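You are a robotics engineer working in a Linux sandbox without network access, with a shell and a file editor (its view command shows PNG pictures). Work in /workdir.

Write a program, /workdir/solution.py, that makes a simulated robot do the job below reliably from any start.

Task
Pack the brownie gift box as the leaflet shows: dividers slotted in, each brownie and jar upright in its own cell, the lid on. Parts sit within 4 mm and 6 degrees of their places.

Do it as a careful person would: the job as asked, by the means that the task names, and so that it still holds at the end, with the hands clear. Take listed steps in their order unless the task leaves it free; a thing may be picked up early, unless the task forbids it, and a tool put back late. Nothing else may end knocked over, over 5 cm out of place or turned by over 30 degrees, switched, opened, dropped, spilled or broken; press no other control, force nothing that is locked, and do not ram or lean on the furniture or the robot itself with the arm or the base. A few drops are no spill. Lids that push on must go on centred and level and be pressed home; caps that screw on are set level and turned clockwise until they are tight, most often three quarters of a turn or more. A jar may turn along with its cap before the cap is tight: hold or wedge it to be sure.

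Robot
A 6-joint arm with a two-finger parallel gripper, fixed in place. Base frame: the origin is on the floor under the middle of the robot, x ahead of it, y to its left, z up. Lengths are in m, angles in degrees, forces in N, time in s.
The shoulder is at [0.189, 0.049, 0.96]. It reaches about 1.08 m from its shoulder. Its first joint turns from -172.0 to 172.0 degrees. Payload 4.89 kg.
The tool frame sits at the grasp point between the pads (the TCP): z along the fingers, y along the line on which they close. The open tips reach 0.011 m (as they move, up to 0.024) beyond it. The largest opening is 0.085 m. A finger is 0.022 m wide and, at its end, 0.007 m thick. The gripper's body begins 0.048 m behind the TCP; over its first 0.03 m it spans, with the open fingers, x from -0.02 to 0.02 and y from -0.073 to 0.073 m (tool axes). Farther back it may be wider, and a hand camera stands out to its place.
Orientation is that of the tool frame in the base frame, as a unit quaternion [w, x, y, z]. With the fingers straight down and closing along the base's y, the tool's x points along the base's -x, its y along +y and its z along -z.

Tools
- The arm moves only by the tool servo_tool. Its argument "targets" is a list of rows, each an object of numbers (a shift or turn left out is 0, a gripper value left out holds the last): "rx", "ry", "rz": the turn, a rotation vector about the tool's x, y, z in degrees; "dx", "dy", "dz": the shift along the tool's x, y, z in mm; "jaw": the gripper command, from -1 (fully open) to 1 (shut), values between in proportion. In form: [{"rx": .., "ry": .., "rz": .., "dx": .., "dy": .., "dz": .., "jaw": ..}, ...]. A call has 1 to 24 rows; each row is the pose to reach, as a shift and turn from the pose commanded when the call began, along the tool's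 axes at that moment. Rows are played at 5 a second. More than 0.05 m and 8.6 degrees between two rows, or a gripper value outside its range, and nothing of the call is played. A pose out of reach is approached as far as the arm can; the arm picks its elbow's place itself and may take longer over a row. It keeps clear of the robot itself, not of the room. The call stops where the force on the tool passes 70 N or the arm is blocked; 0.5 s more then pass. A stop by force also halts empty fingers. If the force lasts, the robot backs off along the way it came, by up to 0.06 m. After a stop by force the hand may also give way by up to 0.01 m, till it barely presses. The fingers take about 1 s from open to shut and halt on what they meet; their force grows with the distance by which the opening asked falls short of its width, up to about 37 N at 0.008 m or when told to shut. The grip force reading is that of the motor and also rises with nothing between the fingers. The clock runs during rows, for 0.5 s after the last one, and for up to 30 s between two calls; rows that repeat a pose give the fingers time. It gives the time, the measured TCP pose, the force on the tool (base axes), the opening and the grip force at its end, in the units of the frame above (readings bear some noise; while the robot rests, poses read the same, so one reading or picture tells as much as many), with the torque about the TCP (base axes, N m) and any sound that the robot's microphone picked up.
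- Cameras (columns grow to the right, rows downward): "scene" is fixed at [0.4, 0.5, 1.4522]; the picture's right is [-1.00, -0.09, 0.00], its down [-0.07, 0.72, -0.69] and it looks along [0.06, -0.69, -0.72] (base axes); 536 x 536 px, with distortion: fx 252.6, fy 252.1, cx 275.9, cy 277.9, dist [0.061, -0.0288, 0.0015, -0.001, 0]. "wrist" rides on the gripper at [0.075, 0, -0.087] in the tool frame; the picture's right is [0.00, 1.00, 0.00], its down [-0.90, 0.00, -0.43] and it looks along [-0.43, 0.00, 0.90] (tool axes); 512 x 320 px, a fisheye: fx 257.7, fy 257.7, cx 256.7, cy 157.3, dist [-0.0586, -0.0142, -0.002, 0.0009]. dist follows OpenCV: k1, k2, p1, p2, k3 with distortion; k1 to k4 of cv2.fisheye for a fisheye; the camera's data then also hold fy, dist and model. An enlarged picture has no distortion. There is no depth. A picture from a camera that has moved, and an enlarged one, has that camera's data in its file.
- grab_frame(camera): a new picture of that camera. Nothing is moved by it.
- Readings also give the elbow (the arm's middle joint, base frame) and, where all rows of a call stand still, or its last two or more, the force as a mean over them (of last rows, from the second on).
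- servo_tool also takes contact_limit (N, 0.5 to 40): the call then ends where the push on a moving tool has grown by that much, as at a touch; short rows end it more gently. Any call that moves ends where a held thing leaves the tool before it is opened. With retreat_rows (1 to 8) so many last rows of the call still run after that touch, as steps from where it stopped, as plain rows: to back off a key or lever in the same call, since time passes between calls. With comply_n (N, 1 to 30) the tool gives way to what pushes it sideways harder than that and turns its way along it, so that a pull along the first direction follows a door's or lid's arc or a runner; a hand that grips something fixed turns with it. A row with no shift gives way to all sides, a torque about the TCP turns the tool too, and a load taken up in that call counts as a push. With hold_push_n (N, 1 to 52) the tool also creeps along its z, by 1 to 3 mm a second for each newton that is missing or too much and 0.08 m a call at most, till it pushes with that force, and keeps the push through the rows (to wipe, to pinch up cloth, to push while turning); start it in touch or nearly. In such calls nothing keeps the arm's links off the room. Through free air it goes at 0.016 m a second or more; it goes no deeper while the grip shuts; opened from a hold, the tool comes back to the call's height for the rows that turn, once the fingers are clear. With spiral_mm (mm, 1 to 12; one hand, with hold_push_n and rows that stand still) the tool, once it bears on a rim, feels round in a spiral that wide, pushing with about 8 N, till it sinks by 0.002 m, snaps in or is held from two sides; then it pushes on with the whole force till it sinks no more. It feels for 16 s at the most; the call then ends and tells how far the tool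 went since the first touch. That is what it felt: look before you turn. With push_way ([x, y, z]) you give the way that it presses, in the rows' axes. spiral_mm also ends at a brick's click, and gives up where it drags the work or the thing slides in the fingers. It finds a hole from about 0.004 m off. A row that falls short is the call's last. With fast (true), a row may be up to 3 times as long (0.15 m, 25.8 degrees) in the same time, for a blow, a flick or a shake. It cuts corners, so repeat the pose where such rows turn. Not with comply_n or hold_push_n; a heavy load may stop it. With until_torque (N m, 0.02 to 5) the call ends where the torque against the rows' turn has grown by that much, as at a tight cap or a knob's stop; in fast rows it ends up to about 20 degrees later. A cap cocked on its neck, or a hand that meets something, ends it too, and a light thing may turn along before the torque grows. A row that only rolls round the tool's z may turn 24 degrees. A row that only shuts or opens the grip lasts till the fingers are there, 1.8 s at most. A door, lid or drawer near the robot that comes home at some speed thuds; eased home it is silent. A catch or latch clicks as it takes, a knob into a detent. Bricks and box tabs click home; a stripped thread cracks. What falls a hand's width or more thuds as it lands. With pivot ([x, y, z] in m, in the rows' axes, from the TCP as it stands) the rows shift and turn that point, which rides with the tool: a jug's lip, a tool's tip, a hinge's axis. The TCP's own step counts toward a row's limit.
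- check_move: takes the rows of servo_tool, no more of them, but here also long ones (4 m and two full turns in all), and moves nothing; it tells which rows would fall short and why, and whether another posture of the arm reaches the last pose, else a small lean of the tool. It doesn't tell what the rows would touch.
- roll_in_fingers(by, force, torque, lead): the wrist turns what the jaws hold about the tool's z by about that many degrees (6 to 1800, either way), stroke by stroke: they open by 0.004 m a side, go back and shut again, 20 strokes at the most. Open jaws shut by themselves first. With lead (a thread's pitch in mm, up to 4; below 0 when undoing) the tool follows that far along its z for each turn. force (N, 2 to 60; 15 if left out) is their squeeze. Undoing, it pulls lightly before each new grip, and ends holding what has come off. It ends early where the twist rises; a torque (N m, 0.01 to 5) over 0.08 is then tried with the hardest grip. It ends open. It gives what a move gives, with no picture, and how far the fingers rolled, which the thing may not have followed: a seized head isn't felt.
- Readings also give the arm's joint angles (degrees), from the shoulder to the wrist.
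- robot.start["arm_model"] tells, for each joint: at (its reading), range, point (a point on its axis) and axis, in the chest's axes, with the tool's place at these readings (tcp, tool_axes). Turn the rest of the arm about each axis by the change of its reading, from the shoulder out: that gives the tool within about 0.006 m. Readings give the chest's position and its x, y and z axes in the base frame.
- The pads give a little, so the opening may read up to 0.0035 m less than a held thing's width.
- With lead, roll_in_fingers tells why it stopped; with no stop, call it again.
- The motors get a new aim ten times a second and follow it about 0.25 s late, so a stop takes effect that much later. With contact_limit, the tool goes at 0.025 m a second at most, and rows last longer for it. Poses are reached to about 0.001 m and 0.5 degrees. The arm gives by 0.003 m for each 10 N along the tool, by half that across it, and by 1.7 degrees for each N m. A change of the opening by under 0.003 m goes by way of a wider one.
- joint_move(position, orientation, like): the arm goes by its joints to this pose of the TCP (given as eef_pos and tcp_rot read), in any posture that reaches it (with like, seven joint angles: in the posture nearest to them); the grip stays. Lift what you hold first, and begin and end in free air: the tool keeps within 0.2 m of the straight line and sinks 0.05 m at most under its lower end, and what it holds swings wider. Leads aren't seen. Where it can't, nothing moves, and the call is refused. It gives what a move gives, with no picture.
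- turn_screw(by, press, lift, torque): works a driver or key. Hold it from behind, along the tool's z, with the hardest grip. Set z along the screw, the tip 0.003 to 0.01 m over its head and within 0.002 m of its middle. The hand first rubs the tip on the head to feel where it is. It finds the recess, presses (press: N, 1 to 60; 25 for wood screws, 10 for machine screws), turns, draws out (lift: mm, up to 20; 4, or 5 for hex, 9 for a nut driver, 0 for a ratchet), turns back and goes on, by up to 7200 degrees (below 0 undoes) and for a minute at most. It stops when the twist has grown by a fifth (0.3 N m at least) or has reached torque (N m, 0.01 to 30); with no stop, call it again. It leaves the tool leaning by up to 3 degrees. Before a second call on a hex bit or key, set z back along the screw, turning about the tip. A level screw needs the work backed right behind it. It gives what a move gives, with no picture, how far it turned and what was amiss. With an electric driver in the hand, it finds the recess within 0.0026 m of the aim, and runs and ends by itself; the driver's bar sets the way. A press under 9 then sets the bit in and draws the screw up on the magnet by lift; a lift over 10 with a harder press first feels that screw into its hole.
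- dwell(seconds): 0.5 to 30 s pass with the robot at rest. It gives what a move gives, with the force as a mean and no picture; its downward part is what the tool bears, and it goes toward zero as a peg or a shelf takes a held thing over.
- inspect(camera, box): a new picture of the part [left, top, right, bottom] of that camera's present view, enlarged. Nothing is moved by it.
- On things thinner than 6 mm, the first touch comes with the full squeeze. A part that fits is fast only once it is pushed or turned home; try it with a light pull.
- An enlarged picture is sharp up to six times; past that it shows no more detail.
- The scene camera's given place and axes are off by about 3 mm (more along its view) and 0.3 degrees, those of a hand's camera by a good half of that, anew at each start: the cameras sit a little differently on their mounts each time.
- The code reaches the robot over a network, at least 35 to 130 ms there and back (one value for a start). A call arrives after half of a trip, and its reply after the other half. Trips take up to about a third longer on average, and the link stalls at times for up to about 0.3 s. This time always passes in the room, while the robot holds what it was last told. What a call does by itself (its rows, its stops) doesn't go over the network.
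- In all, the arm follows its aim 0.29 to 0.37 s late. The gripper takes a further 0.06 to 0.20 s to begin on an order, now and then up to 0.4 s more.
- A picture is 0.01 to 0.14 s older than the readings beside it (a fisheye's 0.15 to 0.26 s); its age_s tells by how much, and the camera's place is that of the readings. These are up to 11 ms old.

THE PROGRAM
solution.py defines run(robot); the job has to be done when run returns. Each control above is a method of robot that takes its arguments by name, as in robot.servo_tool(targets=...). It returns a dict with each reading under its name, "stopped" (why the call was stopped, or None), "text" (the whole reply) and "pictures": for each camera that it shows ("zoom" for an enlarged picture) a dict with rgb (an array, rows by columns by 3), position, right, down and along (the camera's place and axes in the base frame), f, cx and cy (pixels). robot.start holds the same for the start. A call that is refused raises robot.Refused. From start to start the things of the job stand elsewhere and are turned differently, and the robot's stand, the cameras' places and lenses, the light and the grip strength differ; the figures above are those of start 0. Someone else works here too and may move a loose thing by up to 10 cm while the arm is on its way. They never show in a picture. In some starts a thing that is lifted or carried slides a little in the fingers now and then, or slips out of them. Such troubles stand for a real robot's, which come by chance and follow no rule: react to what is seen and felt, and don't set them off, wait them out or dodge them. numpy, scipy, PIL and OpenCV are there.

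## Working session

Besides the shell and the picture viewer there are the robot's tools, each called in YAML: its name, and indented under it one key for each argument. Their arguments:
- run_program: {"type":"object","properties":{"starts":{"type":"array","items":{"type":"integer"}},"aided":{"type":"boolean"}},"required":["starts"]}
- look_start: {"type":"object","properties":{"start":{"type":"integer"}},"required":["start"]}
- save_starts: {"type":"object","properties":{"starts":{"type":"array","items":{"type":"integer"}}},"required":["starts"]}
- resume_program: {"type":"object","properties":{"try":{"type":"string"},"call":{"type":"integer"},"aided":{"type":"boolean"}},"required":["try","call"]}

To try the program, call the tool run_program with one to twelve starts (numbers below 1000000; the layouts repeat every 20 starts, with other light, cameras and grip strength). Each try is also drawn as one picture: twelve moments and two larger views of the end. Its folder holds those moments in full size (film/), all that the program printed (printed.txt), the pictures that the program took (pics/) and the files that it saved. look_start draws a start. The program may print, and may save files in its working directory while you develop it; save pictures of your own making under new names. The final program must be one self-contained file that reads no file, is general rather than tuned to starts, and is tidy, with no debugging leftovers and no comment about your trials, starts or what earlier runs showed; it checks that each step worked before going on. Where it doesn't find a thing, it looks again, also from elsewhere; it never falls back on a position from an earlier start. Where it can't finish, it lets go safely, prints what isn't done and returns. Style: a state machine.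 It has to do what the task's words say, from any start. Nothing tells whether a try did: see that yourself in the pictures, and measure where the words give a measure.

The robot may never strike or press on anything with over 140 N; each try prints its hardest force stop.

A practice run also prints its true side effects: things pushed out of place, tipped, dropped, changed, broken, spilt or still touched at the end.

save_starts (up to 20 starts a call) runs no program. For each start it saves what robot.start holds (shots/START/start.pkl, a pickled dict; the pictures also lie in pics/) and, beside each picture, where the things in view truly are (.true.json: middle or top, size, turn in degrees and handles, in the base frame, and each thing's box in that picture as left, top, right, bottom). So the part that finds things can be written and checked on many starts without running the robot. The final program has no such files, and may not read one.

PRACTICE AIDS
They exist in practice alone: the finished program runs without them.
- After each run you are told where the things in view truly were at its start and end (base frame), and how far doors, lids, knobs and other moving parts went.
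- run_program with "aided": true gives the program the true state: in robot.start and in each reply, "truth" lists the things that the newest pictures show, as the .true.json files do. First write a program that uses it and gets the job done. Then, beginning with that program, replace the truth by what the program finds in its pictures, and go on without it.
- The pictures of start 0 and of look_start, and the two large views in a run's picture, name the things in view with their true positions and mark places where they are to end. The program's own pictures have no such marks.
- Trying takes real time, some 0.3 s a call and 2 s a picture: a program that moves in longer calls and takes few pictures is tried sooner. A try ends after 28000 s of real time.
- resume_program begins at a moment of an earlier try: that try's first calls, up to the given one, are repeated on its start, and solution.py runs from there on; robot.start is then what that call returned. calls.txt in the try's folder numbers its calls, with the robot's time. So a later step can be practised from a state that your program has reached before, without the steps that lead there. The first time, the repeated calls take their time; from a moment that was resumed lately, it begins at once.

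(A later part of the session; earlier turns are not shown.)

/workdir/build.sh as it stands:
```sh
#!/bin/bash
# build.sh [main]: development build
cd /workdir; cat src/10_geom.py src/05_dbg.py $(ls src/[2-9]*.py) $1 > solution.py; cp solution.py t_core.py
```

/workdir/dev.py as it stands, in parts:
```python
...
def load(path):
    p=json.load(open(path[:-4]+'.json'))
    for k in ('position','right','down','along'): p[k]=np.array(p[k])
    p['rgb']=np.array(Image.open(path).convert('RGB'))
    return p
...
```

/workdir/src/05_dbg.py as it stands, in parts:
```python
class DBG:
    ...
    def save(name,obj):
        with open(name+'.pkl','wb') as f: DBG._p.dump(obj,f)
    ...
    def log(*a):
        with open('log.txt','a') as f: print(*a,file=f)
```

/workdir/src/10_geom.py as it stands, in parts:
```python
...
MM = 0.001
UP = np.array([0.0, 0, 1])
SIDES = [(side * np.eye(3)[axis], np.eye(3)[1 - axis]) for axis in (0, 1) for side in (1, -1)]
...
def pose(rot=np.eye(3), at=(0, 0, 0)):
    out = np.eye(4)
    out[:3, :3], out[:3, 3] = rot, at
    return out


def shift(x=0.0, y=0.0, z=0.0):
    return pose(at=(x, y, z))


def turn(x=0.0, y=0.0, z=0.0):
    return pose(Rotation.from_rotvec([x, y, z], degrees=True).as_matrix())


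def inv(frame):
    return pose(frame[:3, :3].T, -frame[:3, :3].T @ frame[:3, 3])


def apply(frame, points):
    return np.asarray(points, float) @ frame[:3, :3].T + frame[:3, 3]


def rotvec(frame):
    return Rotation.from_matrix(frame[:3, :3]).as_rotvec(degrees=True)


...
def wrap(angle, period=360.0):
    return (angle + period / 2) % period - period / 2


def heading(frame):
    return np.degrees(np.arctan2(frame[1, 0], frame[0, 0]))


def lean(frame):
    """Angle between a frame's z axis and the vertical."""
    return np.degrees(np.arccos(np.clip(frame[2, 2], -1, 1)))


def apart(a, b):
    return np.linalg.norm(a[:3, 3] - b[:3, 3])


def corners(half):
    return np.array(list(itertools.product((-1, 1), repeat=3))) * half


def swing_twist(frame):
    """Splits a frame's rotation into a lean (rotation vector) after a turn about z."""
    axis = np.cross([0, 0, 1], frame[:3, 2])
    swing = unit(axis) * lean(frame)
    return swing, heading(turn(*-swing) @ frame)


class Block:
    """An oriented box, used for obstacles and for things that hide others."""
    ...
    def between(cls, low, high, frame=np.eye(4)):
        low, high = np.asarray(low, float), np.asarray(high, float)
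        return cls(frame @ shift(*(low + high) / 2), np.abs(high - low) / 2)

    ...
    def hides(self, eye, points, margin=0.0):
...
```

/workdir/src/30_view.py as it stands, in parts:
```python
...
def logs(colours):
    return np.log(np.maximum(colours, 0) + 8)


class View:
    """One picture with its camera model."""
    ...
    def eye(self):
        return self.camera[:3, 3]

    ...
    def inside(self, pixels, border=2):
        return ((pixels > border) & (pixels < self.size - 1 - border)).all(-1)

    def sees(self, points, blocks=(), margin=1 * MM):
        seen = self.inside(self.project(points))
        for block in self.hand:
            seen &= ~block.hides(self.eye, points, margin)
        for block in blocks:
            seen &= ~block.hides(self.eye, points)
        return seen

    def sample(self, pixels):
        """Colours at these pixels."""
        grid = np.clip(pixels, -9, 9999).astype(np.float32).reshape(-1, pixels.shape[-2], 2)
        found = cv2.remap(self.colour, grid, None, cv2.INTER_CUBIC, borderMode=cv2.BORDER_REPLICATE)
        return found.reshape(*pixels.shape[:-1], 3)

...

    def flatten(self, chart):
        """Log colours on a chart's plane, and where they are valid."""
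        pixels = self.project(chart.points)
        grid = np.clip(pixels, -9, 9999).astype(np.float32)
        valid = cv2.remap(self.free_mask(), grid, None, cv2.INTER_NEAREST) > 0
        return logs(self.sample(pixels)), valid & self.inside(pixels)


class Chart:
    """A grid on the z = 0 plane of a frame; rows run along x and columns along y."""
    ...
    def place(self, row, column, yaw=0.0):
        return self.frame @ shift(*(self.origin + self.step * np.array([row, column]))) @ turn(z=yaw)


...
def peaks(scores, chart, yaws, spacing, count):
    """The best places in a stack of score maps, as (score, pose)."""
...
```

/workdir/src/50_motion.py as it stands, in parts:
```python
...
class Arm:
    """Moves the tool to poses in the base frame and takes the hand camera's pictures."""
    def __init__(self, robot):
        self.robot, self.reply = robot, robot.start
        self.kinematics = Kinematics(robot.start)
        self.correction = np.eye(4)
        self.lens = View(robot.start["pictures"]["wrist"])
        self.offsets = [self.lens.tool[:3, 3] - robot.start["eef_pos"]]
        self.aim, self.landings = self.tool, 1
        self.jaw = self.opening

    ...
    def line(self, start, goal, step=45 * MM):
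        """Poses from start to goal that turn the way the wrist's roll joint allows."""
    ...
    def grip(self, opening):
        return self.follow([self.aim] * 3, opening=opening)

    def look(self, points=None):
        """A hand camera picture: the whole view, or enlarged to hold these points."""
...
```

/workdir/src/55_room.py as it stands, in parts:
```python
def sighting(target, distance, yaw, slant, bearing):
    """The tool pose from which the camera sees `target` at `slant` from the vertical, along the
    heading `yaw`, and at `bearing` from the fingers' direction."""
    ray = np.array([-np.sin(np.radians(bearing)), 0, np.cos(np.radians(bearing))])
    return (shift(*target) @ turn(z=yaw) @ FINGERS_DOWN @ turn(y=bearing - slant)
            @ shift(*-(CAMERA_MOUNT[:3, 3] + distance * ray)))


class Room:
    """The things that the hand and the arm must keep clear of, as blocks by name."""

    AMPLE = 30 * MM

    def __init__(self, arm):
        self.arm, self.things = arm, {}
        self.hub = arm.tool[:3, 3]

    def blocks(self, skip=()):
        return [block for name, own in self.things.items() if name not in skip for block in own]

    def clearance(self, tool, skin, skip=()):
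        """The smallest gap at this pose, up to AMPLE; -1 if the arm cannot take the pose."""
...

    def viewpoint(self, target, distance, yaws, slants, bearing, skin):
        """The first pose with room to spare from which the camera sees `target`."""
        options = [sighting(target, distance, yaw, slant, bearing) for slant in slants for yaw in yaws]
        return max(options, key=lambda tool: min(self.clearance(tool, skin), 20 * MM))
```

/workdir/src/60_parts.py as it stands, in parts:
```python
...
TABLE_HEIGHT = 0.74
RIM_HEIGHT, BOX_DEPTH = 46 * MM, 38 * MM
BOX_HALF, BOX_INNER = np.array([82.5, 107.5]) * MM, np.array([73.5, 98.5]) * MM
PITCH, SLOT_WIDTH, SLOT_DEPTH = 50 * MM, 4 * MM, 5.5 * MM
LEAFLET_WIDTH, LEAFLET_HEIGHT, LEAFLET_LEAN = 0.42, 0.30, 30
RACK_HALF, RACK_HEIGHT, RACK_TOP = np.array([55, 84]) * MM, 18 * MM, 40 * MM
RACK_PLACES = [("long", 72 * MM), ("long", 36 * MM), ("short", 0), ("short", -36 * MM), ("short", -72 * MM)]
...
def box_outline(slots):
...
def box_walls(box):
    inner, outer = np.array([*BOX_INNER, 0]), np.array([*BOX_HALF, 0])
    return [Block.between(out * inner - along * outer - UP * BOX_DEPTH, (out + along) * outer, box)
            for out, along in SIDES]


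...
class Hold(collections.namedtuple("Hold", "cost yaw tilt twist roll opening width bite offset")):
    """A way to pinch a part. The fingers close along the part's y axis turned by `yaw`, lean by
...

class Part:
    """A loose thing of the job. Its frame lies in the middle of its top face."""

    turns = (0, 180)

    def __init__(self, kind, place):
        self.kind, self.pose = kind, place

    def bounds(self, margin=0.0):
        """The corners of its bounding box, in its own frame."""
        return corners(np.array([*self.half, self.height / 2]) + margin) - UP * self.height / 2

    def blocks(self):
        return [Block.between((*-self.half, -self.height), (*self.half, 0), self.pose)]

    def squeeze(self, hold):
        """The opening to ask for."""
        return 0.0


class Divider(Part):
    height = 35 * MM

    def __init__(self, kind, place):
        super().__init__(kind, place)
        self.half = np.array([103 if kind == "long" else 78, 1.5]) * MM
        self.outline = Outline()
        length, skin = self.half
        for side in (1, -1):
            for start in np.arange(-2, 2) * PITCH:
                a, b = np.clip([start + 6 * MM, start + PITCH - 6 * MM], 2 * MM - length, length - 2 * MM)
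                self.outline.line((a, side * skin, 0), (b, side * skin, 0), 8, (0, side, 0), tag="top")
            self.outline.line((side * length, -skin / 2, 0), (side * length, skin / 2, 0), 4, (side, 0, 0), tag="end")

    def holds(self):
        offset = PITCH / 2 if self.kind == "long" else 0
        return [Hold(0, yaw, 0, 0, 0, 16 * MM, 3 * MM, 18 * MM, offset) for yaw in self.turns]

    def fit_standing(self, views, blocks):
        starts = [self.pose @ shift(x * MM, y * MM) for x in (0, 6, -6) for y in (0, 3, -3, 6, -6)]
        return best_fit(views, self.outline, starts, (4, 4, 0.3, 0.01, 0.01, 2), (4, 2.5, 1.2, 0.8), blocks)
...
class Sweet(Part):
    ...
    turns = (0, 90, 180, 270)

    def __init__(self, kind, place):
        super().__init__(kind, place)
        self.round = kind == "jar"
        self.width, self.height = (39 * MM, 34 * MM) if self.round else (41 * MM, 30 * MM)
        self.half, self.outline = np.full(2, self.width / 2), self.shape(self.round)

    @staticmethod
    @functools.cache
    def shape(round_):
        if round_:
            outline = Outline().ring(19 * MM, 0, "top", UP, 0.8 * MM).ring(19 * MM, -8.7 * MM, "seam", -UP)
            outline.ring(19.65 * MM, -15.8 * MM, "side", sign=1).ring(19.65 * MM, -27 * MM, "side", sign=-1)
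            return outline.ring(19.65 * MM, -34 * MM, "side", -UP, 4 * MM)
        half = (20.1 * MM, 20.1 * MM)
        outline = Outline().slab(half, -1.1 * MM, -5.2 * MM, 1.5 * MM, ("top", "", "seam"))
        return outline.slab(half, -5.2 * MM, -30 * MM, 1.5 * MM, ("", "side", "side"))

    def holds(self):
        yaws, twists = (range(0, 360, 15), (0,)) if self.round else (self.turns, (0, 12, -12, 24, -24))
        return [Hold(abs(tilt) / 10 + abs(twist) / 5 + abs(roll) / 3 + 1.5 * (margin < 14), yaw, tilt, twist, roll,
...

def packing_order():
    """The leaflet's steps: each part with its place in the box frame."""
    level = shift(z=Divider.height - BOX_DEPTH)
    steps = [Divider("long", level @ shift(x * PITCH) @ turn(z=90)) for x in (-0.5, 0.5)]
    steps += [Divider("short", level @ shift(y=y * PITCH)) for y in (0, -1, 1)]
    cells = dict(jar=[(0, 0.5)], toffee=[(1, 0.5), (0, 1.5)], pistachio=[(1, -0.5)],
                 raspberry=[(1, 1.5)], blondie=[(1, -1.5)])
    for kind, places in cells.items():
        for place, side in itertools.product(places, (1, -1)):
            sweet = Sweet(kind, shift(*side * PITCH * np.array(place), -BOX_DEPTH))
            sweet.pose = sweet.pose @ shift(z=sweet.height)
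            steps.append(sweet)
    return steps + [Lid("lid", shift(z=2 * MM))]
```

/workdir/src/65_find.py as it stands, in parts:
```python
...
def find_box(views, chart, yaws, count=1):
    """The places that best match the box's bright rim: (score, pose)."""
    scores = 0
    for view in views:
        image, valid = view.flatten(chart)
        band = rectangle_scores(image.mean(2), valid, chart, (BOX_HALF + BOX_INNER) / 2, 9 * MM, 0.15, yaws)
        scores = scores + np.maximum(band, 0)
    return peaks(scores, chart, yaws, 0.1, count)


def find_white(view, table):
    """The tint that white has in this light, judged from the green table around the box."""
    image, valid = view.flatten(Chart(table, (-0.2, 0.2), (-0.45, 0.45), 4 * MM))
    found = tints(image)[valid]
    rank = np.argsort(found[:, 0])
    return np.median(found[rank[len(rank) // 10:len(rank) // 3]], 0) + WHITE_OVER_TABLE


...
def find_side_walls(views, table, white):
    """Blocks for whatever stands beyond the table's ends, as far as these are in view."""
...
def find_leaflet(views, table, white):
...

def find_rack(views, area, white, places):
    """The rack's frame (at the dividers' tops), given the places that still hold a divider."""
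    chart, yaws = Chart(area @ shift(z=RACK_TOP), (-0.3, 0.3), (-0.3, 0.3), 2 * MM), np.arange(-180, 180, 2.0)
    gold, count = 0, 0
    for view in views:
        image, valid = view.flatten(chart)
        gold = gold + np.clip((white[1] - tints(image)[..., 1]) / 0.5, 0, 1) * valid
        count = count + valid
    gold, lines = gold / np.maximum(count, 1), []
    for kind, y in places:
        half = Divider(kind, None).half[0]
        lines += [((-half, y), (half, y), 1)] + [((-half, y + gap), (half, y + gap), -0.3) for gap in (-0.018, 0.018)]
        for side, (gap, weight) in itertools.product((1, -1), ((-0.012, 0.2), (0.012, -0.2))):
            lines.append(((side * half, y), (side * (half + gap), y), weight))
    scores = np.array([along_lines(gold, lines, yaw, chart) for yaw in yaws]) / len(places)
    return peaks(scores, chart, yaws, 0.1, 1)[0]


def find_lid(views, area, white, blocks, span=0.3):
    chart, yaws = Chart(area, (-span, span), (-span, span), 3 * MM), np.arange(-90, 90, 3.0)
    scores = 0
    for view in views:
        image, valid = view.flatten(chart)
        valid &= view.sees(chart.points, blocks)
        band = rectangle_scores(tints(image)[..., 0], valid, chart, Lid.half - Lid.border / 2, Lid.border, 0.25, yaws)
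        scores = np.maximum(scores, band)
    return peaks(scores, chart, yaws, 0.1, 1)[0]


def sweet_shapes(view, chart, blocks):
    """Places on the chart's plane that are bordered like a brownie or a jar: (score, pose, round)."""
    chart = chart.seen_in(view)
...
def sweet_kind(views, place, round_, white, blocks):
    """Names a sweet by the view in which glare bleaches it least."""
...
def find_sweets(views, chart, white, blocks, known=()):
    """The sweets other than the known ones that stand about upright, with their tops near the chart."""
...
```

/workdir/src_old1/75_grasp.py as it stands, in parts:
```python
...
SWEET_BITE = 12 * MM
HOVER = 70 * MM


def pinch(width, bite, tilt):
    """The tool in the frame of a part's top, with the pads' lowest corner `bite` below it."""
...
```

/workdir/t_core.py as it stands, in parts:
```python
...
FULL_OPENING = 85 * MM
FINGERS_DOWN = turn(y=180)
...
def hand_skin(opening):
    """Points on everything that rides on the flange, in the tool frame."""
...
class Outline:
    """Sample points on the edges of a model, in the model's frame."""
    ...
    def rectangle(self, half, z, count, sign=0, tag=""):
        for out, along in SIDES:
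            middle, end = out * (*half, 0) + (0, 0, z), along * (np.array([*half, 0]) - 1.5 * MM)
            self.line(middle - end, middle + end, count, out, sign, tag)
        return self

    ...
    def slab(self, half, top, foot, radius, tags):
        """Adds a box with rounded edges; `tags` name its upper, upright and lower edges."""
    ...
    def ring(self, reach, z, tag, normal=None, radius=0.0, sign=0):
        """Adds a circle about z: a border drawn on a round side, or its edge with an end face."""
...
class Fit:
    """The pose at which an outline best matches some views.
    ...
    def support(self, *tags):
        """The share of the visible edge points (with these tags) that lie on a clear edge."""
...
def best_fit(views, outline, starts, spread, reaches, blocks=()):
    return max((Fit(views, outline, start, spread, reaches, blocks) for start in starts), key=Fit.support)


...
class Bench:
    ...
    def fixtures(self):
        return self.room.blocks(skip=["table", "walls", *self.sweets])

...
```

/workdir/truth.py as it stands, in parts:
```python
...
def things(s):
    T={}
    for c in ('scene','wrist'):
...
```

```bash
cd /workdir && python - <<'E'
s=open('src/60_parts.py').read()
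a=s.index('class Part:'); b=s.index('def packing_order')
s=s[:a]+'''class Part:
    """A loose thing of the job. Its frame lies in the middle of its top face."""

    turns = (0, 180)

    def __init__(self, kind, place):
        self.kind, self.pose = kind, place
        self.blocks = [Block.between((*-self.half, -self.height), (*self.half, 0), place)]

    def at(self, place):
        return type(self)(self.kind, place)

    def bounds(self, margin=0.0):
        return apply(self.blocks[0].frame, corners(self.blocks[0].half + (margin, margin, 0)))

    def top(self):
        return apply(self.pose, Block.between((*-self.half, 0), (*self.half, 0)).skin(self.half.max() / 2))

    def squeeze(self, hold):
        """The opening to ask for."""
        return 0.0

    def slid(self, view, sags, swings):
        """The poses that the part may have slid to between the fingers."""
        closing = view.tool[:3, 1] @ self.pose[:3, :3]
        return [shift(z=-sag * MM) @ self.pose @ turn(*closing * swing) for sag in sags for swing in swings]

    def fit_seated(self, view, blocks):
        starts = [self.pose @ shift(x * MM, y * MM) for x in (0, 2, -2) for y in (0, 2, -2)]
        return best_fit([view], self.outline, starts, (2, 2, 0.01, 0.01, 0.01, 3), (2, 1.2, 0.8), blocks)


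class Divider(Part):
    height, press = 35 * MM, 12

    def __init__(self, kind, place):
        self.half = np.array([103 if kind == "long" else 78, 1.5]) * MM
        self.outline = self.shape(*self.half)
        super().__init__(kind, place)

    @staticmethod
    @functools.cache
    def shape(length, skin):
        outline = Outline()
        for side in (1, -1):
            for start in np.arange(-2, 2) * PITCH:
                a, b = np.clip([start + 6 * MM, start + PITCH - 6 * MM], 2 * MM - length, length - 2 * MM)
                outline.line((a, side * skin, 0), (b, side * skin, 0), 8, (0, side, 0), tag="top")
            outline.line((side * length, -skin / 2, 0), (side * length, skin / 2, 0), 4, (side, 0, 0), tag="end")
        return outline

    def holds(self):
        offset = PITCH / 2 if self.kind == "long" else 0
        return [Hold(0, yaw, 0, 0, 0, 16 * MM, 3 * MM, 18 * MM, offset) for yaw in self.turns]

    def fit_standing(self, views, blocks):
        starts = [self.pose @ shift(x * MM, y * MM) for x in (0, 6, -6) for y in (0, 3, -3, 6, -6)]
        return best_fit(views, self.outline, starts, (4, 4, 0.3, 0.01, 0.01, 2), (4, 2.5, 1.2, 0.8), blocks)

    def fit_held(self, view):
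        starts = [self.pose @ shift(x * MM) for x in (0, 4, -4)]
        return best_fit([view], self.outline, starts, (3, 2, 0.01, 0.01, 0.01, 1), (2.5, 1.2, 0.6, 0.4))


class Sweet(Part):
    """A brownie or a jar."""

    turns, press = (0, 90, 180, 270), 0

    def __init__(self, kind, place):
        self.round = kind == "jar"
        self.width, self.height = (39 * MM, 34 * MM) if self.round else (41 * MM, 30 * MM)
        self.half, self.outline = np.full(2, self.width / 2), self.shape(self.round)
        super().__init__(kind, place)

    @staticmethod
    @functools.cache
    def shape(round_):
        if round_:
            outline = Outline().ring(19 * MM, 0, "top", UP, 0.8 * MM).ring(19 * MM, -8.7 * MM, "seam", -UP)
            outline.ring(19.65 * MM, -15.8 * MM, "side", sign=1).ring(19.65 * MM, -27 * MM, "side", sign=-1)
            return outline.ring(19.65 * MM, -34 * MM, "side", -UP, 4 * MM)
        half = (20.1 * MM, 20.1 * MM)
        outline = Outline().slab(half, -1.1 * MM, -5.2 * MM, 1.5 * MM, ("top", "", "seam"))
        return outline.slab(half, -5.2 * MM, -30 * MM, 1.5 * MM, ("", "side", "side"))

    def holds(self):
        yaws, twists = (range(0, 360, 15), (0,)) if self.round else (self.turns, (0, 12, -12, 24, -24))
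        return [Hold(abs(tilt) / 10 + abs(twist) / 5 + abs(roll) / 3 + 1.5 * (margin < 14), yaw, tilt, twist, roll,
                     self.width + round(margin + 0.6 * abs(twist) + 0.3 * abs(roll)) * MM, self.width, 12 * MM, 0)
                for yaw, tilt, twist, roll, margin in itertools.product(
                    yaws, range(-50, 51, 10), twists, (0, 8, -8, 16, -16), (14, 9))]

    def squeeze(self, hold):
        return hold.width - 4 * MM

    def fit_standing(self, views, blocks):
        middle = shift(z=-self.height / 2)
        upright = shift(*self.pose[:3, 3]) @ turn(z=heading(self.pose))
        starts = [self.pose] + [upright @ shift(z=z * MM) for z in (0, 4, -4)]
        starts += [upright @ middle @ turn(*8 * out) @ inv(middle) for out, _ in SIDES]
        return best_fit(views, self.outline, starts, (6, 6, 6, 8, 8, 5), (6, 4, 2.5, 1.2), blocks)

    def fit_held(self, view):
        starts = self.slid(view, (0, 4, 8), (0, 10, -10, 20, -20))
        return best_fit([view], self.outline, starts, (6, 6, 6, 8, 8, 5), (6, 4, 2.5, 1.2, 0.8))


class Lid(Part):
    half, height, border, press = np.array([85.5, 110.5]) * MM, 18 * MM, 19 * MM, 20
    bow = np.array([28, 8.5, 22]) * MM
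    outline = (Outline().slab(half, 0, -height, 0, ("top", "", "side"))
               .rectangle(half - border, 0, 16, 1, "top"))

    def __init__(self, kind, place):
        super().__init__(kind, place)
        self.blocks.append(Block.between(self.bow * (-1, -1, 0), self.bow, place))

    def holds(self):
        return [Hold(abs(tilt) / 10 + 3 * (yaw % 180 > 0), yaw, tilt, 0, 0, width + 16 * MM, width, -4 * MM, 0)
                for yaw, width in zip((0, 90, 180, 270), 2 * self.bow[[1, 0, 1, 0]]) for tilt in range(-50, 51, 5)]

    def fit_standing(self, views, blocks):
        return Fit(views, self.outline, self.pose, (8, 8, 3, 2, 2, 4), (9, 5, 2.5, 1.2), blocks)

    def fit_held(self, view):
        starts = self.slid(view, (0, 6), (0, 6, -6, 12, -12))
        return best_fit([view], self.outline, starts, (6, 6, 6, 6, 6, 3), (6, 4, 2.5, 1.2, 0.8))


'''+s[b:]
s=s.replace('''            sweet = Sweet(kind, shift(*side * PITCH * np.array(place), -BOX_DEPTH))
            sweet.pose = sweet.pose @ shift(z=sweet.height)
            steps.append(sweet)
''','''            sweet = Sweet(kind, shift(*side * PITCH * np.array(place), -BOX_DEPTH))
            steps.append(sweet.at(sweet.pose @ shift(z=sweet.height)))
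''')
open('src/60_parts.py','w').write(s)

s=open('src/65_find.py').read()
s=s.replace("Divider(kind, None)","Divider(kind, np.eye(4))")
s=s.replace('''def find_rack(views, area, white, places):
    """The rack's frame (at the dividers' tops), given the places that still hold a divider."""
    chart, yaws = Chart(area @ shift(z=RACK_TOP), (-0.3, 0.3), (-0.3, 0.3), 2 * MM), np.arange(-180, 180, 2.0)
    gold, count = 0, 0
    for view in views:
        image, valid = view.flatten(chart)
''','''def find_rack(views, chart, yaws, white, blocks, places):
    """The rack's frame at the dividers' tops, given the places that still hold a divider."""
    gold, count = 0, 0
    for view in views:
        image, valid = view.flatten(chart, blocks)
''')
s=s.replace('''    return peaks(scores, chart, yaws, 0.1, 1)[0]


def find_lid(views, area, white, blocks, span=0.3):
    chart, yaws = Chart(area, (-span, span), (-span, span), 3 * MM), np.arange(-90, 90, 3.0)
    scores = 0
    for view in views:
        image, valid = view.flatten(chart)
        valid &= view.sees(chart.points, blocks)
''','''    (score, place), = peaks(scores, chart, yaws, 0.1, 1)
    DBG.log('      rack', round(score, 2), DBG.P(place))  # DBG
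    return place if score > 0.35 else None


def find_lid(views, chart, blocks):
    scores, yaws = 0, np.arange(-90, 90, 3.0)
    for view in views:
        image, valid = view.flatten(chart, blocks)
''')
s=s.replace('''        scores = np.maximum(scores, band)
    return peaks(scores, chart, yaws, 0.1, 1)[0]
''','''        scores = np.maximum(scores, band)
    (score, place), = peaks(scores, chart, yaws, 0.1, 1)
    fit = Lid("lid", place).fit_standing(views, blocks)
    DBG.log('      lid', round(score, 2), round(fit.support("top"), 2), DBG.P(fit.pose))  # DBG
    return [Lid("lid", fit.pose)] if score > 0.5 and fit.support("top") > 0.5 else []
''')
s=s.replace('''    image, valid = view.flatten(chart)
    valid &= view.sees(chart.points, blocks)
''','''    image, valid = view.flatten(chart, blocks)
''')
open('src/65_find.py','w').write(s)

s=open('src/30_view.py').read()
s=s.replace('''    def flatten(self, chart):''','''    def flatten(self, chart, blocks=()):''')
s=s.replace('''        return logs(self.sample(pixels)), valid & self.inside(pixels)
''','''        valid &= self.inside(pixels)
        for block in blocks:
            valid[valid] = ~block.hides(self.eye, chart.points[valid])
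        return logs(self.sample(pixels)), valid
''')
open('src/30_view.py','w').write(s)

s=open('src/55_room.py').read()
s=s.replace('''    """The things that the hand and the arm must keep clear of, as blocks by name."""''','''    """What the hand and the arm must keep clear of: fixtures, as blocks by name, and loose parts."""''')
s=s.replace("self.arm, self.things = arm, {}","self.arm, self.fixtures, self.parts = arm, {}, []")
s=s.replace('''        return [block for name, own in self.things.items() if name not in skip for block in own]
''','''        things = [*self.fixtures.items(), *((part, part.blocks) for part in self.parts)]
        return [block for thing, own in things if thing not in skip for block in own]
''')
a=s.index('    def viewpoint(')
s=s[:a]+'''    def roomiest(self, tools, skin, enough=20 * MM):
        """The first of these poses that has room to spare, or else the one with the most."""
        gaps = []
        for tool in tools:
            gaps.append(self.clearance(tool, skin))
            if gaps[-1] >= enough:
                break
        return tools[np.argmax(gaps)]

    def plan_grasp(self, part):
        """The most upright hold on a part that leaves room, as (cost, hold); None if there is none."""
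        now = swing_twist(self.arm.aim @ FINGERS_DOWN)[1] - heading(part.pose)
        best_gap, best = 0, None
        for cost, hold in sorted((hold.cost + abs(wrap(hold.yaw - now)) / 200, hold) for hold in part.holds()):
            tool, skin = part.pose @ hold.tool(), hand_skin(hold.opening)
            gap = self.clearance(tool, skin, [part])
            if gap > best_gap and all(block.distance(apply(tool, skin)).min() > MM for block in part.blocks):
                gap = min(gap, self.clearance(shift(z=HOVER) @ tool, skin, [part]))
                if gap > best_gap:
                    best_gap, best = gap + 0.2 * MM, (cost, hold)
            if best and best_gap > 6 * MM - cost * 0.3 * MM:
                break
        DBG.log('      plan', part.kind, round(best_gap * 1000, 1), best and tuple(round(float(v), 3) for v in best[1]))  # DBG
        return best

'''
s=s.replace('def sighting(','HOVER = 70 * MM\n\n\ndef sighting(')
open('src/55_room.py','w').write('\n'+s)
s=open('src/05_dbg.py').read()
s+='''    @staticmethod
    def P(T): return f'{np.round(T[:3,3]*1000,1)} {np.round(rotvec(T),1)}'
    @staticmethod
    def say(*a): DBG.log(*a); print(*a)
np.set_printoptions(suppress=True)
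'''
open('src/05_dbg.py','w').write(s)
E
cat > src/70_bench.py <<'E'

# ---------------------------------------------------------------- the work bench

TABLE_SPAN = ((-0.22, 0.52), (-0.52, 0.6))
SURVEY_SPOTS = [(-0.06, 0), (-0.06, -0.27), (0.17, -0.27), (0.17, 0), (0.24, 0.3), (-0.02, 0.28)]


class Setback(Exception):
    """A step did not work out."""


class Bench:
    """What is known of the table and the things on it, and the ways to look at them."""

    def __init__(self, robot):
        self.arm = Arm(robot)
        self.room = Room(self.arm)
        self.box = self.table = self.white = self.rack = None
        self.racked = list(RACK_PLACES)
        self.load = None

    def skin(self, opening):
        """Points on the hand and on the part that it carries."""
        blocks = self.load.blocks if self.load else []
        return np.vstack([hand_skin(round(opening, 3)), *(block.skin(0.015) for block in blocks)])

    def move(self, *goals, **options):
        if not self.arm.move(*goals, **options):
            raise Setback("a move was cut short")

    def go(self, goal, opening=None, skip=()):
        """Takes the hand to `goal` on a clear route."""
        route = self.room.route(self.arm.aim, goal, self.skin(max(self.arm.opening, opening or 0)), skip)
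        if route is None:
            raise Setback("there is no clear way to move")
        self.move(*route, opening=opening)

    def look_at(self, points, distance, yaws=(), slants=(20, 30, 40, 50)):
        """A picture of these points, taken along one of the given headings if there is room."""
        target = points.mean(0)
        outward = np.degrees(np.arctan2(*(target - self.arm.kinematics.foot)[1::-1]))
        yaws = [*yaws, outward, outward + 30, outward - 30]
        tools = [sighting(target, distance, yaw, slant, 14) for slant in slants for yaw in yaws]
        self.go(self.room.roomiest(tools, self.skin(FULL_OPENING)), FULL_OPENING)
        return self.arm.look(points)

    def look_at_table(self, spot, radius, distance=0.38, yaw=0):
        points = apply(self.table, corners([radius, radius, 0]) + (*spot, 0))
        return self.look_at(points, distance, [heading(self.table) + yaw])

    def rim_corners(self, margin):
        return apply(self.box, corners([*BOX_HALF + margin, 0]))

    def chart(self, height, step):
        return Chart(self.table @ shift(z=height), *TABLE_SPAN, step)

    def screens(self):
        """The fixtures that can hide a part."""
        return self.room.blocks(skip=["table", "walls", "jig", *self.room.parts])

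    def set_box(self, box):
        self.box, self.table = box, box @ shift(z=-RIM_HEIGHT)
        self.room.hub = apply(box, (-0.04, 0, 0.1))
        self.room.fixtures.update(
            table=[Block.between((-0.22, -1, -0.04), (1, 1, 0), self.table)],
            jig=[Block.between((*-BOX_HALF - 0.01, 0), (*BOX_HALF + 0.01, 0.016), self.table)],
            box=[Block.between((*-BOX_HALF, -RIM_HEIGHT), (*BOX_HALF, 0), box)])

    def confirm_box(self, guess):
        """Looks at a supposed place of the box from above; tells whether the box is there."""
        if guess[:3, 0] @ (guess[:3, 3] - self.arm.kinematics.foot) < 0:
            guess = guess @ turn(z=180)
        self.go(sighting(apply(guess, (0.04, -0.03, 0)), 0.42, heading(guess), 22, 18), FULL_OPENING)
        view = self.arm.look(apply(guess, corners([*BOX_HALF + 0.03, 0])))
        (_, place), = find_box([view], Chart(guess, (-0.15, 0.15), (-0.17, 0.17), 2 * MM), np.arange(-9, 9.1, 1.5))
        fit = Fit([view], box_outline(False), place, (5, 5, 3, 0.01, 0.01, 2), (4, 3, 1.5))
        DBG.log('      box', round(fit.support(), 2), DBG.P(fit.pose))  # DBG
        if fit.support() > 0.5:
            self.set_box(fit.pose)
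        return self.box is not None

    def track_box(self, view, blocks=()):
        """Follows the small shifts of the box in its jig."""
        fit = Fit([view], box_outline(False), self.box, (3, 3, 0.01, 0.01, 0.01, 1), (3, 1.5, 1, 0.7), blocks)
        DBG.log('      track', round(fit.support(), 2), DBG.P(inv(self.box) @ fit.pose))  # DBG
        if fit.support() > 0.5:
            self.set_box(fit.pose)

    def map_fixtures(self, views, doubt):
        """Enters the walls and the leaflet, whose ends may be out by `doubt`."""
        self.room.fixtures["walls"] = find_side_walls(views, self.table, self.white)
        leaflet = find_leaflet(views, self.table, self.white)
        if leaflet is None:
            raise Setback("the leaflet is not in view")
        half = LEAFLET_WIDTH / 2 + doubt
        self.room.fixtures["leaflet"] = [
            Block.between((0, -half, 0), (0.01, half, LEAFLET_HEIGHT), leaflet @ turn(y=LEAFLET_LEAN)),
            Block.between((0.06, -half, 0), (0.15, half, 0.09), leaflet)]

    def map_rack(self, views):
        """Enters the rack and the dividers that it still holds."""
        chart, yaws = self.chart(RACK_TOP, 2 * MM), np.arange(-180, 180, 2.0)
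        if self.rack is not None:
            chart, yaws = Chart(self.rack, (-0.26, 0.26), (-0.26, 0.26), 2 * MM), np.arange(-30, 31, 2.0)
        rack = find_rack(views, chart, yaws, self.white, self.room.fixtures["box"], self.racked)
        if rack is not None:
            self.rack = rack
            self.room.fixtures["rack"] = [
                Block.between((*-RACK_HALF, -RACK_TOP), (*RACK_HALF, RACK_HEIGHT - RACK_TOP), rack)]
            self.room.parts = [part for part in self.room.parts if not isinstance(part, Divider)]
            self.room.parts += [Divider(kind, rack @ shift(y=y)) for kind, y in self.racked]

    def remeasure(self, part, views):
        """Replaces a mapped part by what these views show of it; returns it, or None if it is gone."""
        self.room.parts.remove(part)
        blocks = self.screens() + [block for other in self.room.parts for block in other.blocks]
        fit = part.fit_standing(views, blocks)
        DBG.log('      remeasure', part.kind, round(fit.support("top", "seam"), 2), round(fit.support("side", "end"), 2), DBG.P(inv(part.pose) @ fit.pose), 'z', round(fit.pose[2, 3] - part.height - .74, 4), 'lean', round(lean(fit.pose), 1))  # DBG
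        if fit.support("top", "seam") < 0.5 or any(apart(fit.pose, other.pose) < 25 * MM for other in self.room.parts):
            return None
        if isinstance(part, Sweet) and sweet_kind(views, fit.pose, part.round, self.white, ()) not in (None, part.kind):
            return None
        self.room.parts.append(part.at(fit.pose))
        return self.room.parts[-1]

    def map_sweets(self, views, sure=()):
        """Checks the mapped parts that these views show, other than the sure ones, and enters new sweets."""
        for part in list(self.room.parts):
            showing = [view for view in views if view.sees(part.top(), self.screens()).mean() > 0.85]
            if showing and part not in sure and not isinstance(part, Divider):
                self.remeasure(part, showing)
        self.room.parts += find_sweets(views, self.chart(0.034, 1.5 * MM), self.white, self.screens(), self.room.parts)

    def map_parts(self, views, wanted):
        """Brings the map up to date, with a search for the dividers and the lid if these are wanted."""
        self.map_sweets(views)
        if Divider in wanted and self.racked:
            self.map_rack(views)
        if Lid in wanted and not self.mapped("lid"):
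            self.room.parts += find_lid(views, self.chart(Lid.height, 3 * MM), self.screens())

    def mapped(self, kind):
        return [part for part in self.room.parts if part.kind == kind]

E
cat > src/80_job.py <<'E'

# ---------------------------------------------------------------- the job

MOST_SETBACKS = 8
NAMES = {"long": "long divider", "short": "short divider", "toffee": "toffee brownie",
         "pistachio": "pistachio brownie", "raspberry": "raspberry brownie"}


class Packer(Bench):
    """The state machine. Each state does one thing, checks it and returns the next state.
    A state that fails raises Setback, which leads to the state in `fallback`."""

    def __init__(self, robot):
        super().__init__(robot)
        self.robot, self.steps, self.done = robot, packing_order(), []
        self.views = [View(robot.start["pictures"]["scene"]), self.arm.lens]
        self.fallback, self.setbacks = self.look_around, 0
        self.part = self.hold = self.seat_turn = self.last_seen = None

    def run(self):
        state = self.find_box
        while state:
            DBG.tag = state.__name__; DBG.log(state.__name__, self.steps[0].kind if self.steps else '')  # DBG
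            try:
                state = state()
            except (Setback, self.robot.Refused) as setback:
                self.setbacks += 1
                DBG.say('SETBACK', self.arm.reply['time'], state.__name__, self.steps[0].kind if self.steps else '', setback, str(self.arm.reply.get('stopped'))[:30], np.round(apply(inv(self.table), self.arm.tool[:3, 3]) * 1000) if self.box is not None else '')  # DBG
                state = self.fallback if self.setbacks < MOST_SETBACKS else self.give_up

    @property
    def step(self):
        """The part that is due, at its place in the box."""
        return self.steps[0].at(self.box @ self.steps[0].pose)

    # ---- getting to know the table

    def find_box(self):
        chart = Chart(shift(z=TABLE_HEIGHT + RIM_HEIGHT), (-0.3, 1), (-0.9, 0.9), 4 * MM)
        if not any(self.confirm_box(guess) for _, guess in find_box(self.views, chart, np.arange(-90, 90, 3.0), 2)):
            raise Setback("the box is not in view")
        self.views = [self.arm.look()]
        self.white = find_white(self.views[0], self.table)
        self.map_fixtures(self.views, doubt=0.06)
        self.fallback = self.measure_box
        return self.measure_box

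    def look_around(self):
        """Takes new pictures from high up, in another direction each time."""
        yaw = (0, -35, 35, -70)[self.setbacks % 4]
        self.box, foot = None, self.arm.kinematics.foot
        self.go(shift(*foot[:2], TABLE_HEIGHT + 0.38) @ turn(z=yaw) @ shift(x=0.42) @ FINGERS_DOWN, FULL_OPENING)
        self.views = [View(self.robot.grab_frame(camera="scene")["pictures"]["scene"]), self.arm.look()]
        return self.find_box

    def measure_box(self):
        """Measures the box from four sides, together with the camera's place on its mount."""
        views = []
        for yaw, slant, bearing in ((0, 3, 15), (90, 18, 18), (-90, 18, 18), (0, 30, 18)):
            self.go(sighting(self.box[:3, 3], 0.22 + 0.01 * self.setbacks, heading(self.box) + yaw, slant, bearing))
            views.append(self.arm.look(self.rim_corners(6 * MM)))
        spread = (5, 5, 5, 0.01, 0.01, 2)
        fit = Fit(views, box_outline(False), self.box, spread, (4, 3, 2), calibrate=True)
        fit = Fit(views, box_outline(True), fit.pose, spread, (1.5, 1, 0.7, 0.7), calibrate=True)
        DBG.log('      CAL', round(fit.support('rim'), 2), round(fit.support('slot'), 2), DBG.P(fit.pose), DBG.P(fit.correction))  # DBG
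        DBG.save('box', (fit.pose, fit.correction))  # DBG
        if fit.support() < 0.5:
            raise Setback("the box could not be measured")
        self.arm.correction = fit.correction
        self.set_box(fit.pose)
        self.fallback = self.survey
        return self.survey

    def survey(self):
        views = [self.look_at_table(spot, 0.2, yaw=10 * self.setbacks) for spot in SURVEY_SPOTS]
        self.map_fixtures(views + self.views, doubt=0)
        self.map_parts(views, (Divider, Lid))
        DBG.log('      MAP', len(self.room.parts), [part.kind[:4] for part in self.room.parts])  # DBG
        self.fallback, self.setbacks = self.recover, 0
        return self.locate

    # ---- one part after the other

    def locate(self):
        """Hovers over the part that is due and measures it and its neighbours afresh."""
        candidates = self.mapped(self.step.kind)[:1 if isinstance(self.step, Divider) else None]
        if not candidates:
            return self.search
        plans = [(*plan, part) for part in candidates if (plan := self.room.plan_grasp(part))]
        if not plans:
            self.last_seen = candidates[0].pose
            self.room.parts.remove(candidates[0])
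            raise Setback("there is no room for the fingers")
        _, hold, part = min(plans, key=lambda plan: plan[0])
        self.last_seen = part.pose
        self.go(shift(z=HOVER) @ part.pose @ hold.tool(), max(hold.opening, 30 * MM))
        view = self.arm.look(part.bounds(0.05 if isinstance(part, Sweet) else 0.015))
        self.part = self.remeasure(part, [view])
        self.map_sweets([view], sure=[self.part])
        if self.part is None:
            raise Setback("the part is not where it was")
        if apart(part.pose, self.part.pose) > 10 * MM:
            return self.locate
        return self.grasp

    def search(self):
        """Looks for the part that is due: where it was last seen, then all over the table."""
        looks = [(spot, 0.19, 0.34) for spot in SURVEY_SPOTS]
        if self.last_seen is not None:
            spot = (inv(self.table) @ self.last_seen)[:2, 3]
            looks = [(spot, 0.16, 0.3)] + sorted(looks, key=lambda look: np.linalg.norm(look[0] - spot))
        for spot, radius, distance in looks:
            view = self.look_at_table(spot, radius, distance, yaw=(0, 0, 40, -40)[self.setbacks % 4])
            self.map_parts([view], (type(self.step),))
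            if self.mapped(self.step.kind):
                return self.locate
        raise Setback("the part is nowhere to be seen")

    def grasp(self):
        plan = self.room.plan_grasp(self.part)
        if plan is None:
            raise Setback("there is no room for the fingers")
        self.hold = hold = plan[1]
        tool = self.part.pose @ hold.tool()
        self.go(shift(z=25 * MM) @ tool, hold.opening, skip=[self.part])
        self.move(tool, contact_limit=6)
        self.arm.grip(self.part.squeeze(hold))
        if not self.holding():
            raise Setback("the fingers did not close on the part")
        askew = hold.tool(shut=True) @ inv(hold.tool())
        self.load = self.part.at(inv(self.arm.tool) @ self.part.pose @ inv(askew))
        self.room.parts.remove(self.part)
        if isinstance(self.part, Divider):
            self.racked.pop(0)
        self.move(shift(z=20 * MM) @ self.arm.aim, shift(z=HOVER) @ self.arm.aim, step=25 * MM, rest=0)
        return self.carry

    def holding(self):
        return abs(self.arm.opening - self.hold.width) < min(3.5 * MM, self.hold.width / 2) \
            and self.arm.reply["finger_force"] > 4

    def seat_tool(self, yaw=None):
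        """The tool's pose for letting go: with the part in its place, or as low as the rim allows."""
        tool = self.step.pose @ turn(z=self.seat_turn if yaw is None else yaw) @ inv(self.load.pose)
        if self.step.press:
            return tool
        hand = apply(inv(self.box) @ tool, self.skin(self.hold.width)[:len(hand_skin(self.hold.width))])
        over_box = (np.abs(hand[:, :2]) < BOX_HALF + 5 * MM).all(1)
        return shift(z=max(1.5 * MM - hand[over_box, 2].min(), 0)) @ tool

    def over_seat(self, height, yaw=None):
        """The tool's pose with the part over its place and its foot this high above the rim."""
        tool = self.step.pose @ turn(z=self.seat_turn if yaw is None else yaw) @ inv(self.load.pose)
        return shift(z=height - self.steps[0].pose[2, 3] + self.load.height) @ tool

    def carry(self):
        now, skin = swing_twist(self.arm.aim @ FINGERS_DOWN)[1], hand_skin(self.hold.opening)

        def merit(yaw):
            tool = self.seat_tool(yaw)
            gap = min(self.room.clearance(t, skin, ["box", "jig"]) for t in (tool, self.over_seat(25 * MM, yaw)))
            swing = abs(wrap(swing_twist(tool @ FINGERS_DOWN)[1] - now))
            return 3 * min(gap, 15 * MM) - (tool @ self.load.pose)[2, 3] - swing / 90 * MM

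        self.seat_turn = max(self.step.turns, key=merit)
        self.go(self.over_seat(25 * MM))
        return self.align

    def align(self):
        """Measures how the part sits between the fingers."""
        part = self.load.at(self.arm.tool @ self.load.pose)
        view = self.arm.look(part.bounds(12 * MM))
        fit = part.fit_held(view)
        DBG.log('      held', round(fit.support(), 2), round(fit.support('end'), 2), DBG.P(inv(part.pose) @ fit.pose))  # DBG
        if fit.support() < 0.6 or not self.holding():
            raise Setback("the part is not seen in the fingers")
        self.load = part.at(inv(view.tool) @ fit.pose)
        return self.insert

    def insert(self):
        self.move(self.over_seat(15 * MM), self.over_seat(4 * MM), step=15 * MM)
        entered = self.arm.move(self.over_seat(-6 * MM), step=2 * MM, contact_limit=5)
        seat = self.seat_tool()
        if entered:
            press = self.step.press
            self.arm.move(shift(z=-0.4 * MM * press) @ seat, step=5 * MM, contact_limit=press or 5)
        DBG.log('      insert', entered, DBG.P(inv(self.step.pose @ turn(z=self.seat_turn)) @ self.arm.tool @ self.load.pose), round((self.arm.tool[2, 3] - seat[2, 3]) * 1000, 1), self.arm.force)  # DBG
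        if abs(self.arm.tool[2, 3] - seat[2, 3]) > 2 * MM or not self.holding():
            raise Setback("the part did not go in")
        return self.release

    def release(self):
        self.arm.grip(self.hold.width + 10 * MM)
        self.load, self.last_seen = None, self.step.pose
        self.move(shift(z=40 * MM) @ self.arm.aim, rest=0)
        return self.check

    def check(self):
        """Looks into the box; the step is done if the part sits in its place."""
        now = swing_twist(self.arm.aim @ FINGERS_DOWN)[1]
        yaws = sorted(heading(self.box) + np.arange(-90, 181, 90), key=lambda yaw: abs(wrap(yaw - now)))
        view = self.look_at(self.rim_corners(8 * MM), 0.25, yaws, slants=(14, 24))
        if not isinstance(self.step, Lid):
            self.track_box(view)
        step = self.step
        dividers = [part.at(self.box @ part.pose).blocks[0] for part in self.done if isinstance(part, Divider)]
        fit = step.fit_seated(view, box_walls(self.box) + dividers if isinstance(step, Sweet) else [])
        error = inv(step.pose) @ fit.pose
        kind = sweet_kind([view], fit.pose, step.round, self.white, ()) if isinstance(step, Sweet) else step.kind
        DBG.say(f'{self.arm.reply["time"]:.0f}', step.kind[:4], round(fit.support("top", "seam"), 2), np.round(error[:2, 3] * 1000, 1), round(heading(error), 1), '' if kind == step.kind else kind)  # DBG
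        if fit.support("top", "seam") < 0.4:
            raise Setback("the part is not in its place")
        self.done.append(self.steps.pop(0))
        self.setbacks, self.last_seen = 0, None
        return self.locate if self.steps else self.finish

    # ---- setbacks and the end

    def recover(self):
        if self.load and self.holding():
            return self.put_back if self.setbacks > 4 else self.lift_out
        dropped, self.load = self.load, None
        if self.arm.opening < FULL_OPENING - 5 * MM and self.hold:
            self.arm.grip(max(self.hold.opening, self.arm.opening))
        if dropped:
            self.last_seen = self.arm.tool
        self.rise()
        if dropped and apart(self.last_seen, self.step.pose) < 0.08:
            return self.check
        return self.locate if self.last_seen is None else self.search

    def rise(self):
        self.arm.move(shift(z=max(self.room.hub[2] - 0.03 - self.arm.aim[2, 3], 0)) @ self.arm.aim, step=20 * MM)

    def lift_out(self):
        self.rise()
        return self.carry

    def put_back(self):
        """Sets the part down where it was picked up."""
        tool = self.part.pose @ turn(z=self.hold.yaw - heading(self.load.pose @ FINGERS_DOWN) * 0) @ inv(self.load.pose @ turn(z=self.hold.yaw))
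        self.rise()
        self.go(shift(z=HOVER) @ tool)
        self.move(shift(z=25 * MM) @ tool)
        self.arm.move(shift(z=-3 * MM) @ tool, step=4 * MM, contact_limit=4)
        self.arm.grip(self.hold.opening)
        self.load, self.last_seen = None, self.part.pose
        self.rise()
        self.room.parts.insert(0, self.part)
        if isinstance(self.part, Divider):
            self.racked = RACK_PLACES[-len(self.racked) - 1:]
        return self.locate

    def give_up(self):
        try:
            if self.load and self.holding():
                self.put_back()
            self.load = None
            self.arm.grip(max(self.arm.opening, self.hold.opening if self.hold else 0))
            self.rise()
        except (Setback, self.robot.Refused):
            print("The hand could not be brought clear.")
        print("Not done:", ", ".join(NAMES.get(step.kind, step.kind) for step in self.steps))

    def finish(self):
        print("The box is packed and its lid is on.")


def run(robot):
    Packer(robot).run()
E
sed -i 's/self.lens = View(robot.start\["pictures"\]\["wrist"\])/self.lens = View(robot.start["pictures"]["wrist"], opening=robot.start["grip_width"])/' src/50_motion.py
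./build.sh && python -c "import t_core" && python t_s.py | grep runs
```

```text
runs/008_start8 12 10.8
runs/008_start1 12 10.3
runs/008_start0 12 7.2
runs/008_start13 12 8.7
```

```bash
cd /workdir && python - <<'E'
s=open('src/80_job.py').read()
s=s.replace('''        askew = hold.tool(shut=True) @ inv(hold.tool())
        self.load = self.part.at(inv(self.arm.tool) @ self.part.pose @ inv(askew))
        self.room.parts.remove(self.part)
''','''        self.room.parts.remove(self.part)
        self.part = self.part.at(tool @ inv(hold.tool(shut=True)))
        self.load = self.part.at(inv(self.arm.tool) @ self.part.pose)
''')
s=s.replace("tool = self.part.pose @ turn(z=self.hold.yaw - heading(self.load.pose @ FINGERS_DOWN) * 0) @ inv(self.load.pose @ turn(z=self.hold.yaw))","tool = self.part.pose @ inv(self.load.pose)")
s=s.replace("self.skin(self.hold.width)[:len(hand_skin(self.hold.width))]","hand_skin(self.hold.width)")
open('src/80_job.py','w').write(s)
E
./build.sh && python -c "import t_core" && grep -c "" solution.py
```

```text
1544
```

run_program:
  starts: [13]

```text
start 13: the program ran to its end; ended at 635 s after 331 calls; force stops 0; side effects: none; picture: runs/011_start13/film.png
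truly, at the start (base frame, m): long gold divider middle [0.522, 0.231, 0.762], turned -4.0 degrees; long gold divider middle [0.52, 0.195, 0.762], turned -4.0 degrees; short gold divider middle [0.517, 0.159, 0.762], turned -4.0 degrees; short gold divider middle [0.515, 0.123, 0.762], turned -4.0 degrees; short gold divider middle [0.512, 0.087, 0.762], turned -4.0 degrees; toffee sauce jar middle [0.781, -0.061, 0.757], turned -18.0 degrees; toffee sauce jar middle [0.607, -0.516, 0.757], turned -47.0 degrees; toffee brownie middle [0.44, -0.473, 0.755], turned -179.0 degrees; toffee brownie middle [0.449, -0.404, 0.755], turned 170.0 degrees; toffee brownie middle [0.72, -0.382, 0.761], turned -119.0 degrees; toffee brownie middle [0.443, -0.181, 0.755], turned 171.0 degrees; pistachio brownie middle [0.449, -0.077, 0.755], turned -66.0 degrees; pistachio brownie middle [0.76, -0.194, 0.755], turned -92.0 degrees; raspberry brownie middle [0.451, -0.286, 0.755], turned -171.0 degrees; raspberry brownie middle [0.765, -0.294, 0.761], turned 43.0 degrees; blondie middle [0.685, -0.474, 0.761], turned -12.0 degrees
truly, at the end (base frame, m): long gold divider middle [0.586, -0.09, 0.765], turned -90.0 degrees; long gold divider middle [0.636, -0.09, 0.765], turned -90.0 degrees; short gold divider middle [0.61, -0.14, 0.765], turned 0.0 degrees; short gold divider middle [0.611, -0.04, 0.765], turned 0.0 degrees; toffee sauce jar middle [0.61, -0.065, 0.765], turned -22.0 degrees; toffee sauce jar middle [0.608, -0.112, 0.765], turned -43.0 degrees; toffee brownie middle [0.661, -0.064, 0.763], turned -178.0 degrees; toffee brownie middle [0.61, -0.015, 0.763], turned -179.0 degrees; toffee brownie middle [0.609, -0.164, 0.763], turned -88.0 degrees; toffee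 brownie middle [0.561, -0.115, 0.763], turned 180.0 degrees; pistachio brownie middle [0.56, -0.065, 0.763], turned -89.0 degrees; pistachio brownie middle [0.66, -0.115, 0.763], turned -91.0 degrees; raspberry brownie middle [0.66, -0.014, 0.763], turned 179.0 degrees; raspberry brownie middle [0.559, -0.164, 0.763], turned 0.0 degrees; blondie middle [0.661, -0.165, 0.763], turned 0.0 degrees; blondie middle [0.562, -0.014, 0.763], turned -180.0 degrees
SETBACK 27.0 measure_box long the box could not be measured None [-19.  -0. 167.]
114 long 0.83 [ 1.6 -0.2] 0.0 
145 long 0.84 [ 1.6 -0.5] -0.0 
173 shor 0.82 [0.4 0.1] 0.1 
SETBACK 192.0 insert short the part did not go in stopped in row 8: the force on [ -1. -49.  88.]
208 shor 0.91 [-0.3  0.5] 0.0 
236 shor 0.94 [-0.4  0.6] 0.1 
261 jar 0.75 [-1.5  0.7] -0.0 
290 jar 0.92 [-2.1  3.8] 0.0 
318 toff 0.6 [-1.3  2.2] 0.9 
SETBACK 325.4 grasp toffee a move was cut short stopped in row 1: the force on [-162. -315.   51.]
360 toff 0.96 [1.1 0.2] 0.1 
388 toff 0.83 [ 0.  -0.1] 1.0 
415 toff 0.87 [-0.2  1.1] 1.6 
441 pist 0.85 [-0.8  0.3] -0.4 
466 pist 0.83 [0.6 0.3] 0.5 
493 rasp 0.92 [-0.5  1.2] -0.8 
SETBACK 505.2 grasp raspberry a move was cut short stopped in row 6: the held thi [ 157. -203.  117.]
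SETBACK 533.1 insert raspberry the part did not go in stopped in row 8: the force on [-44. -75.  80.]
549 rasp 0.94 [-1.3  0.9] 0.0 
577 blon 0.66 [0.6 1. ] 0.0 
607 blon 0.89 [1.6 0.3] 0.3 
635 lid 0.8 [1.4 0.1] 0.2 
The box is packed and its lid is on.
```

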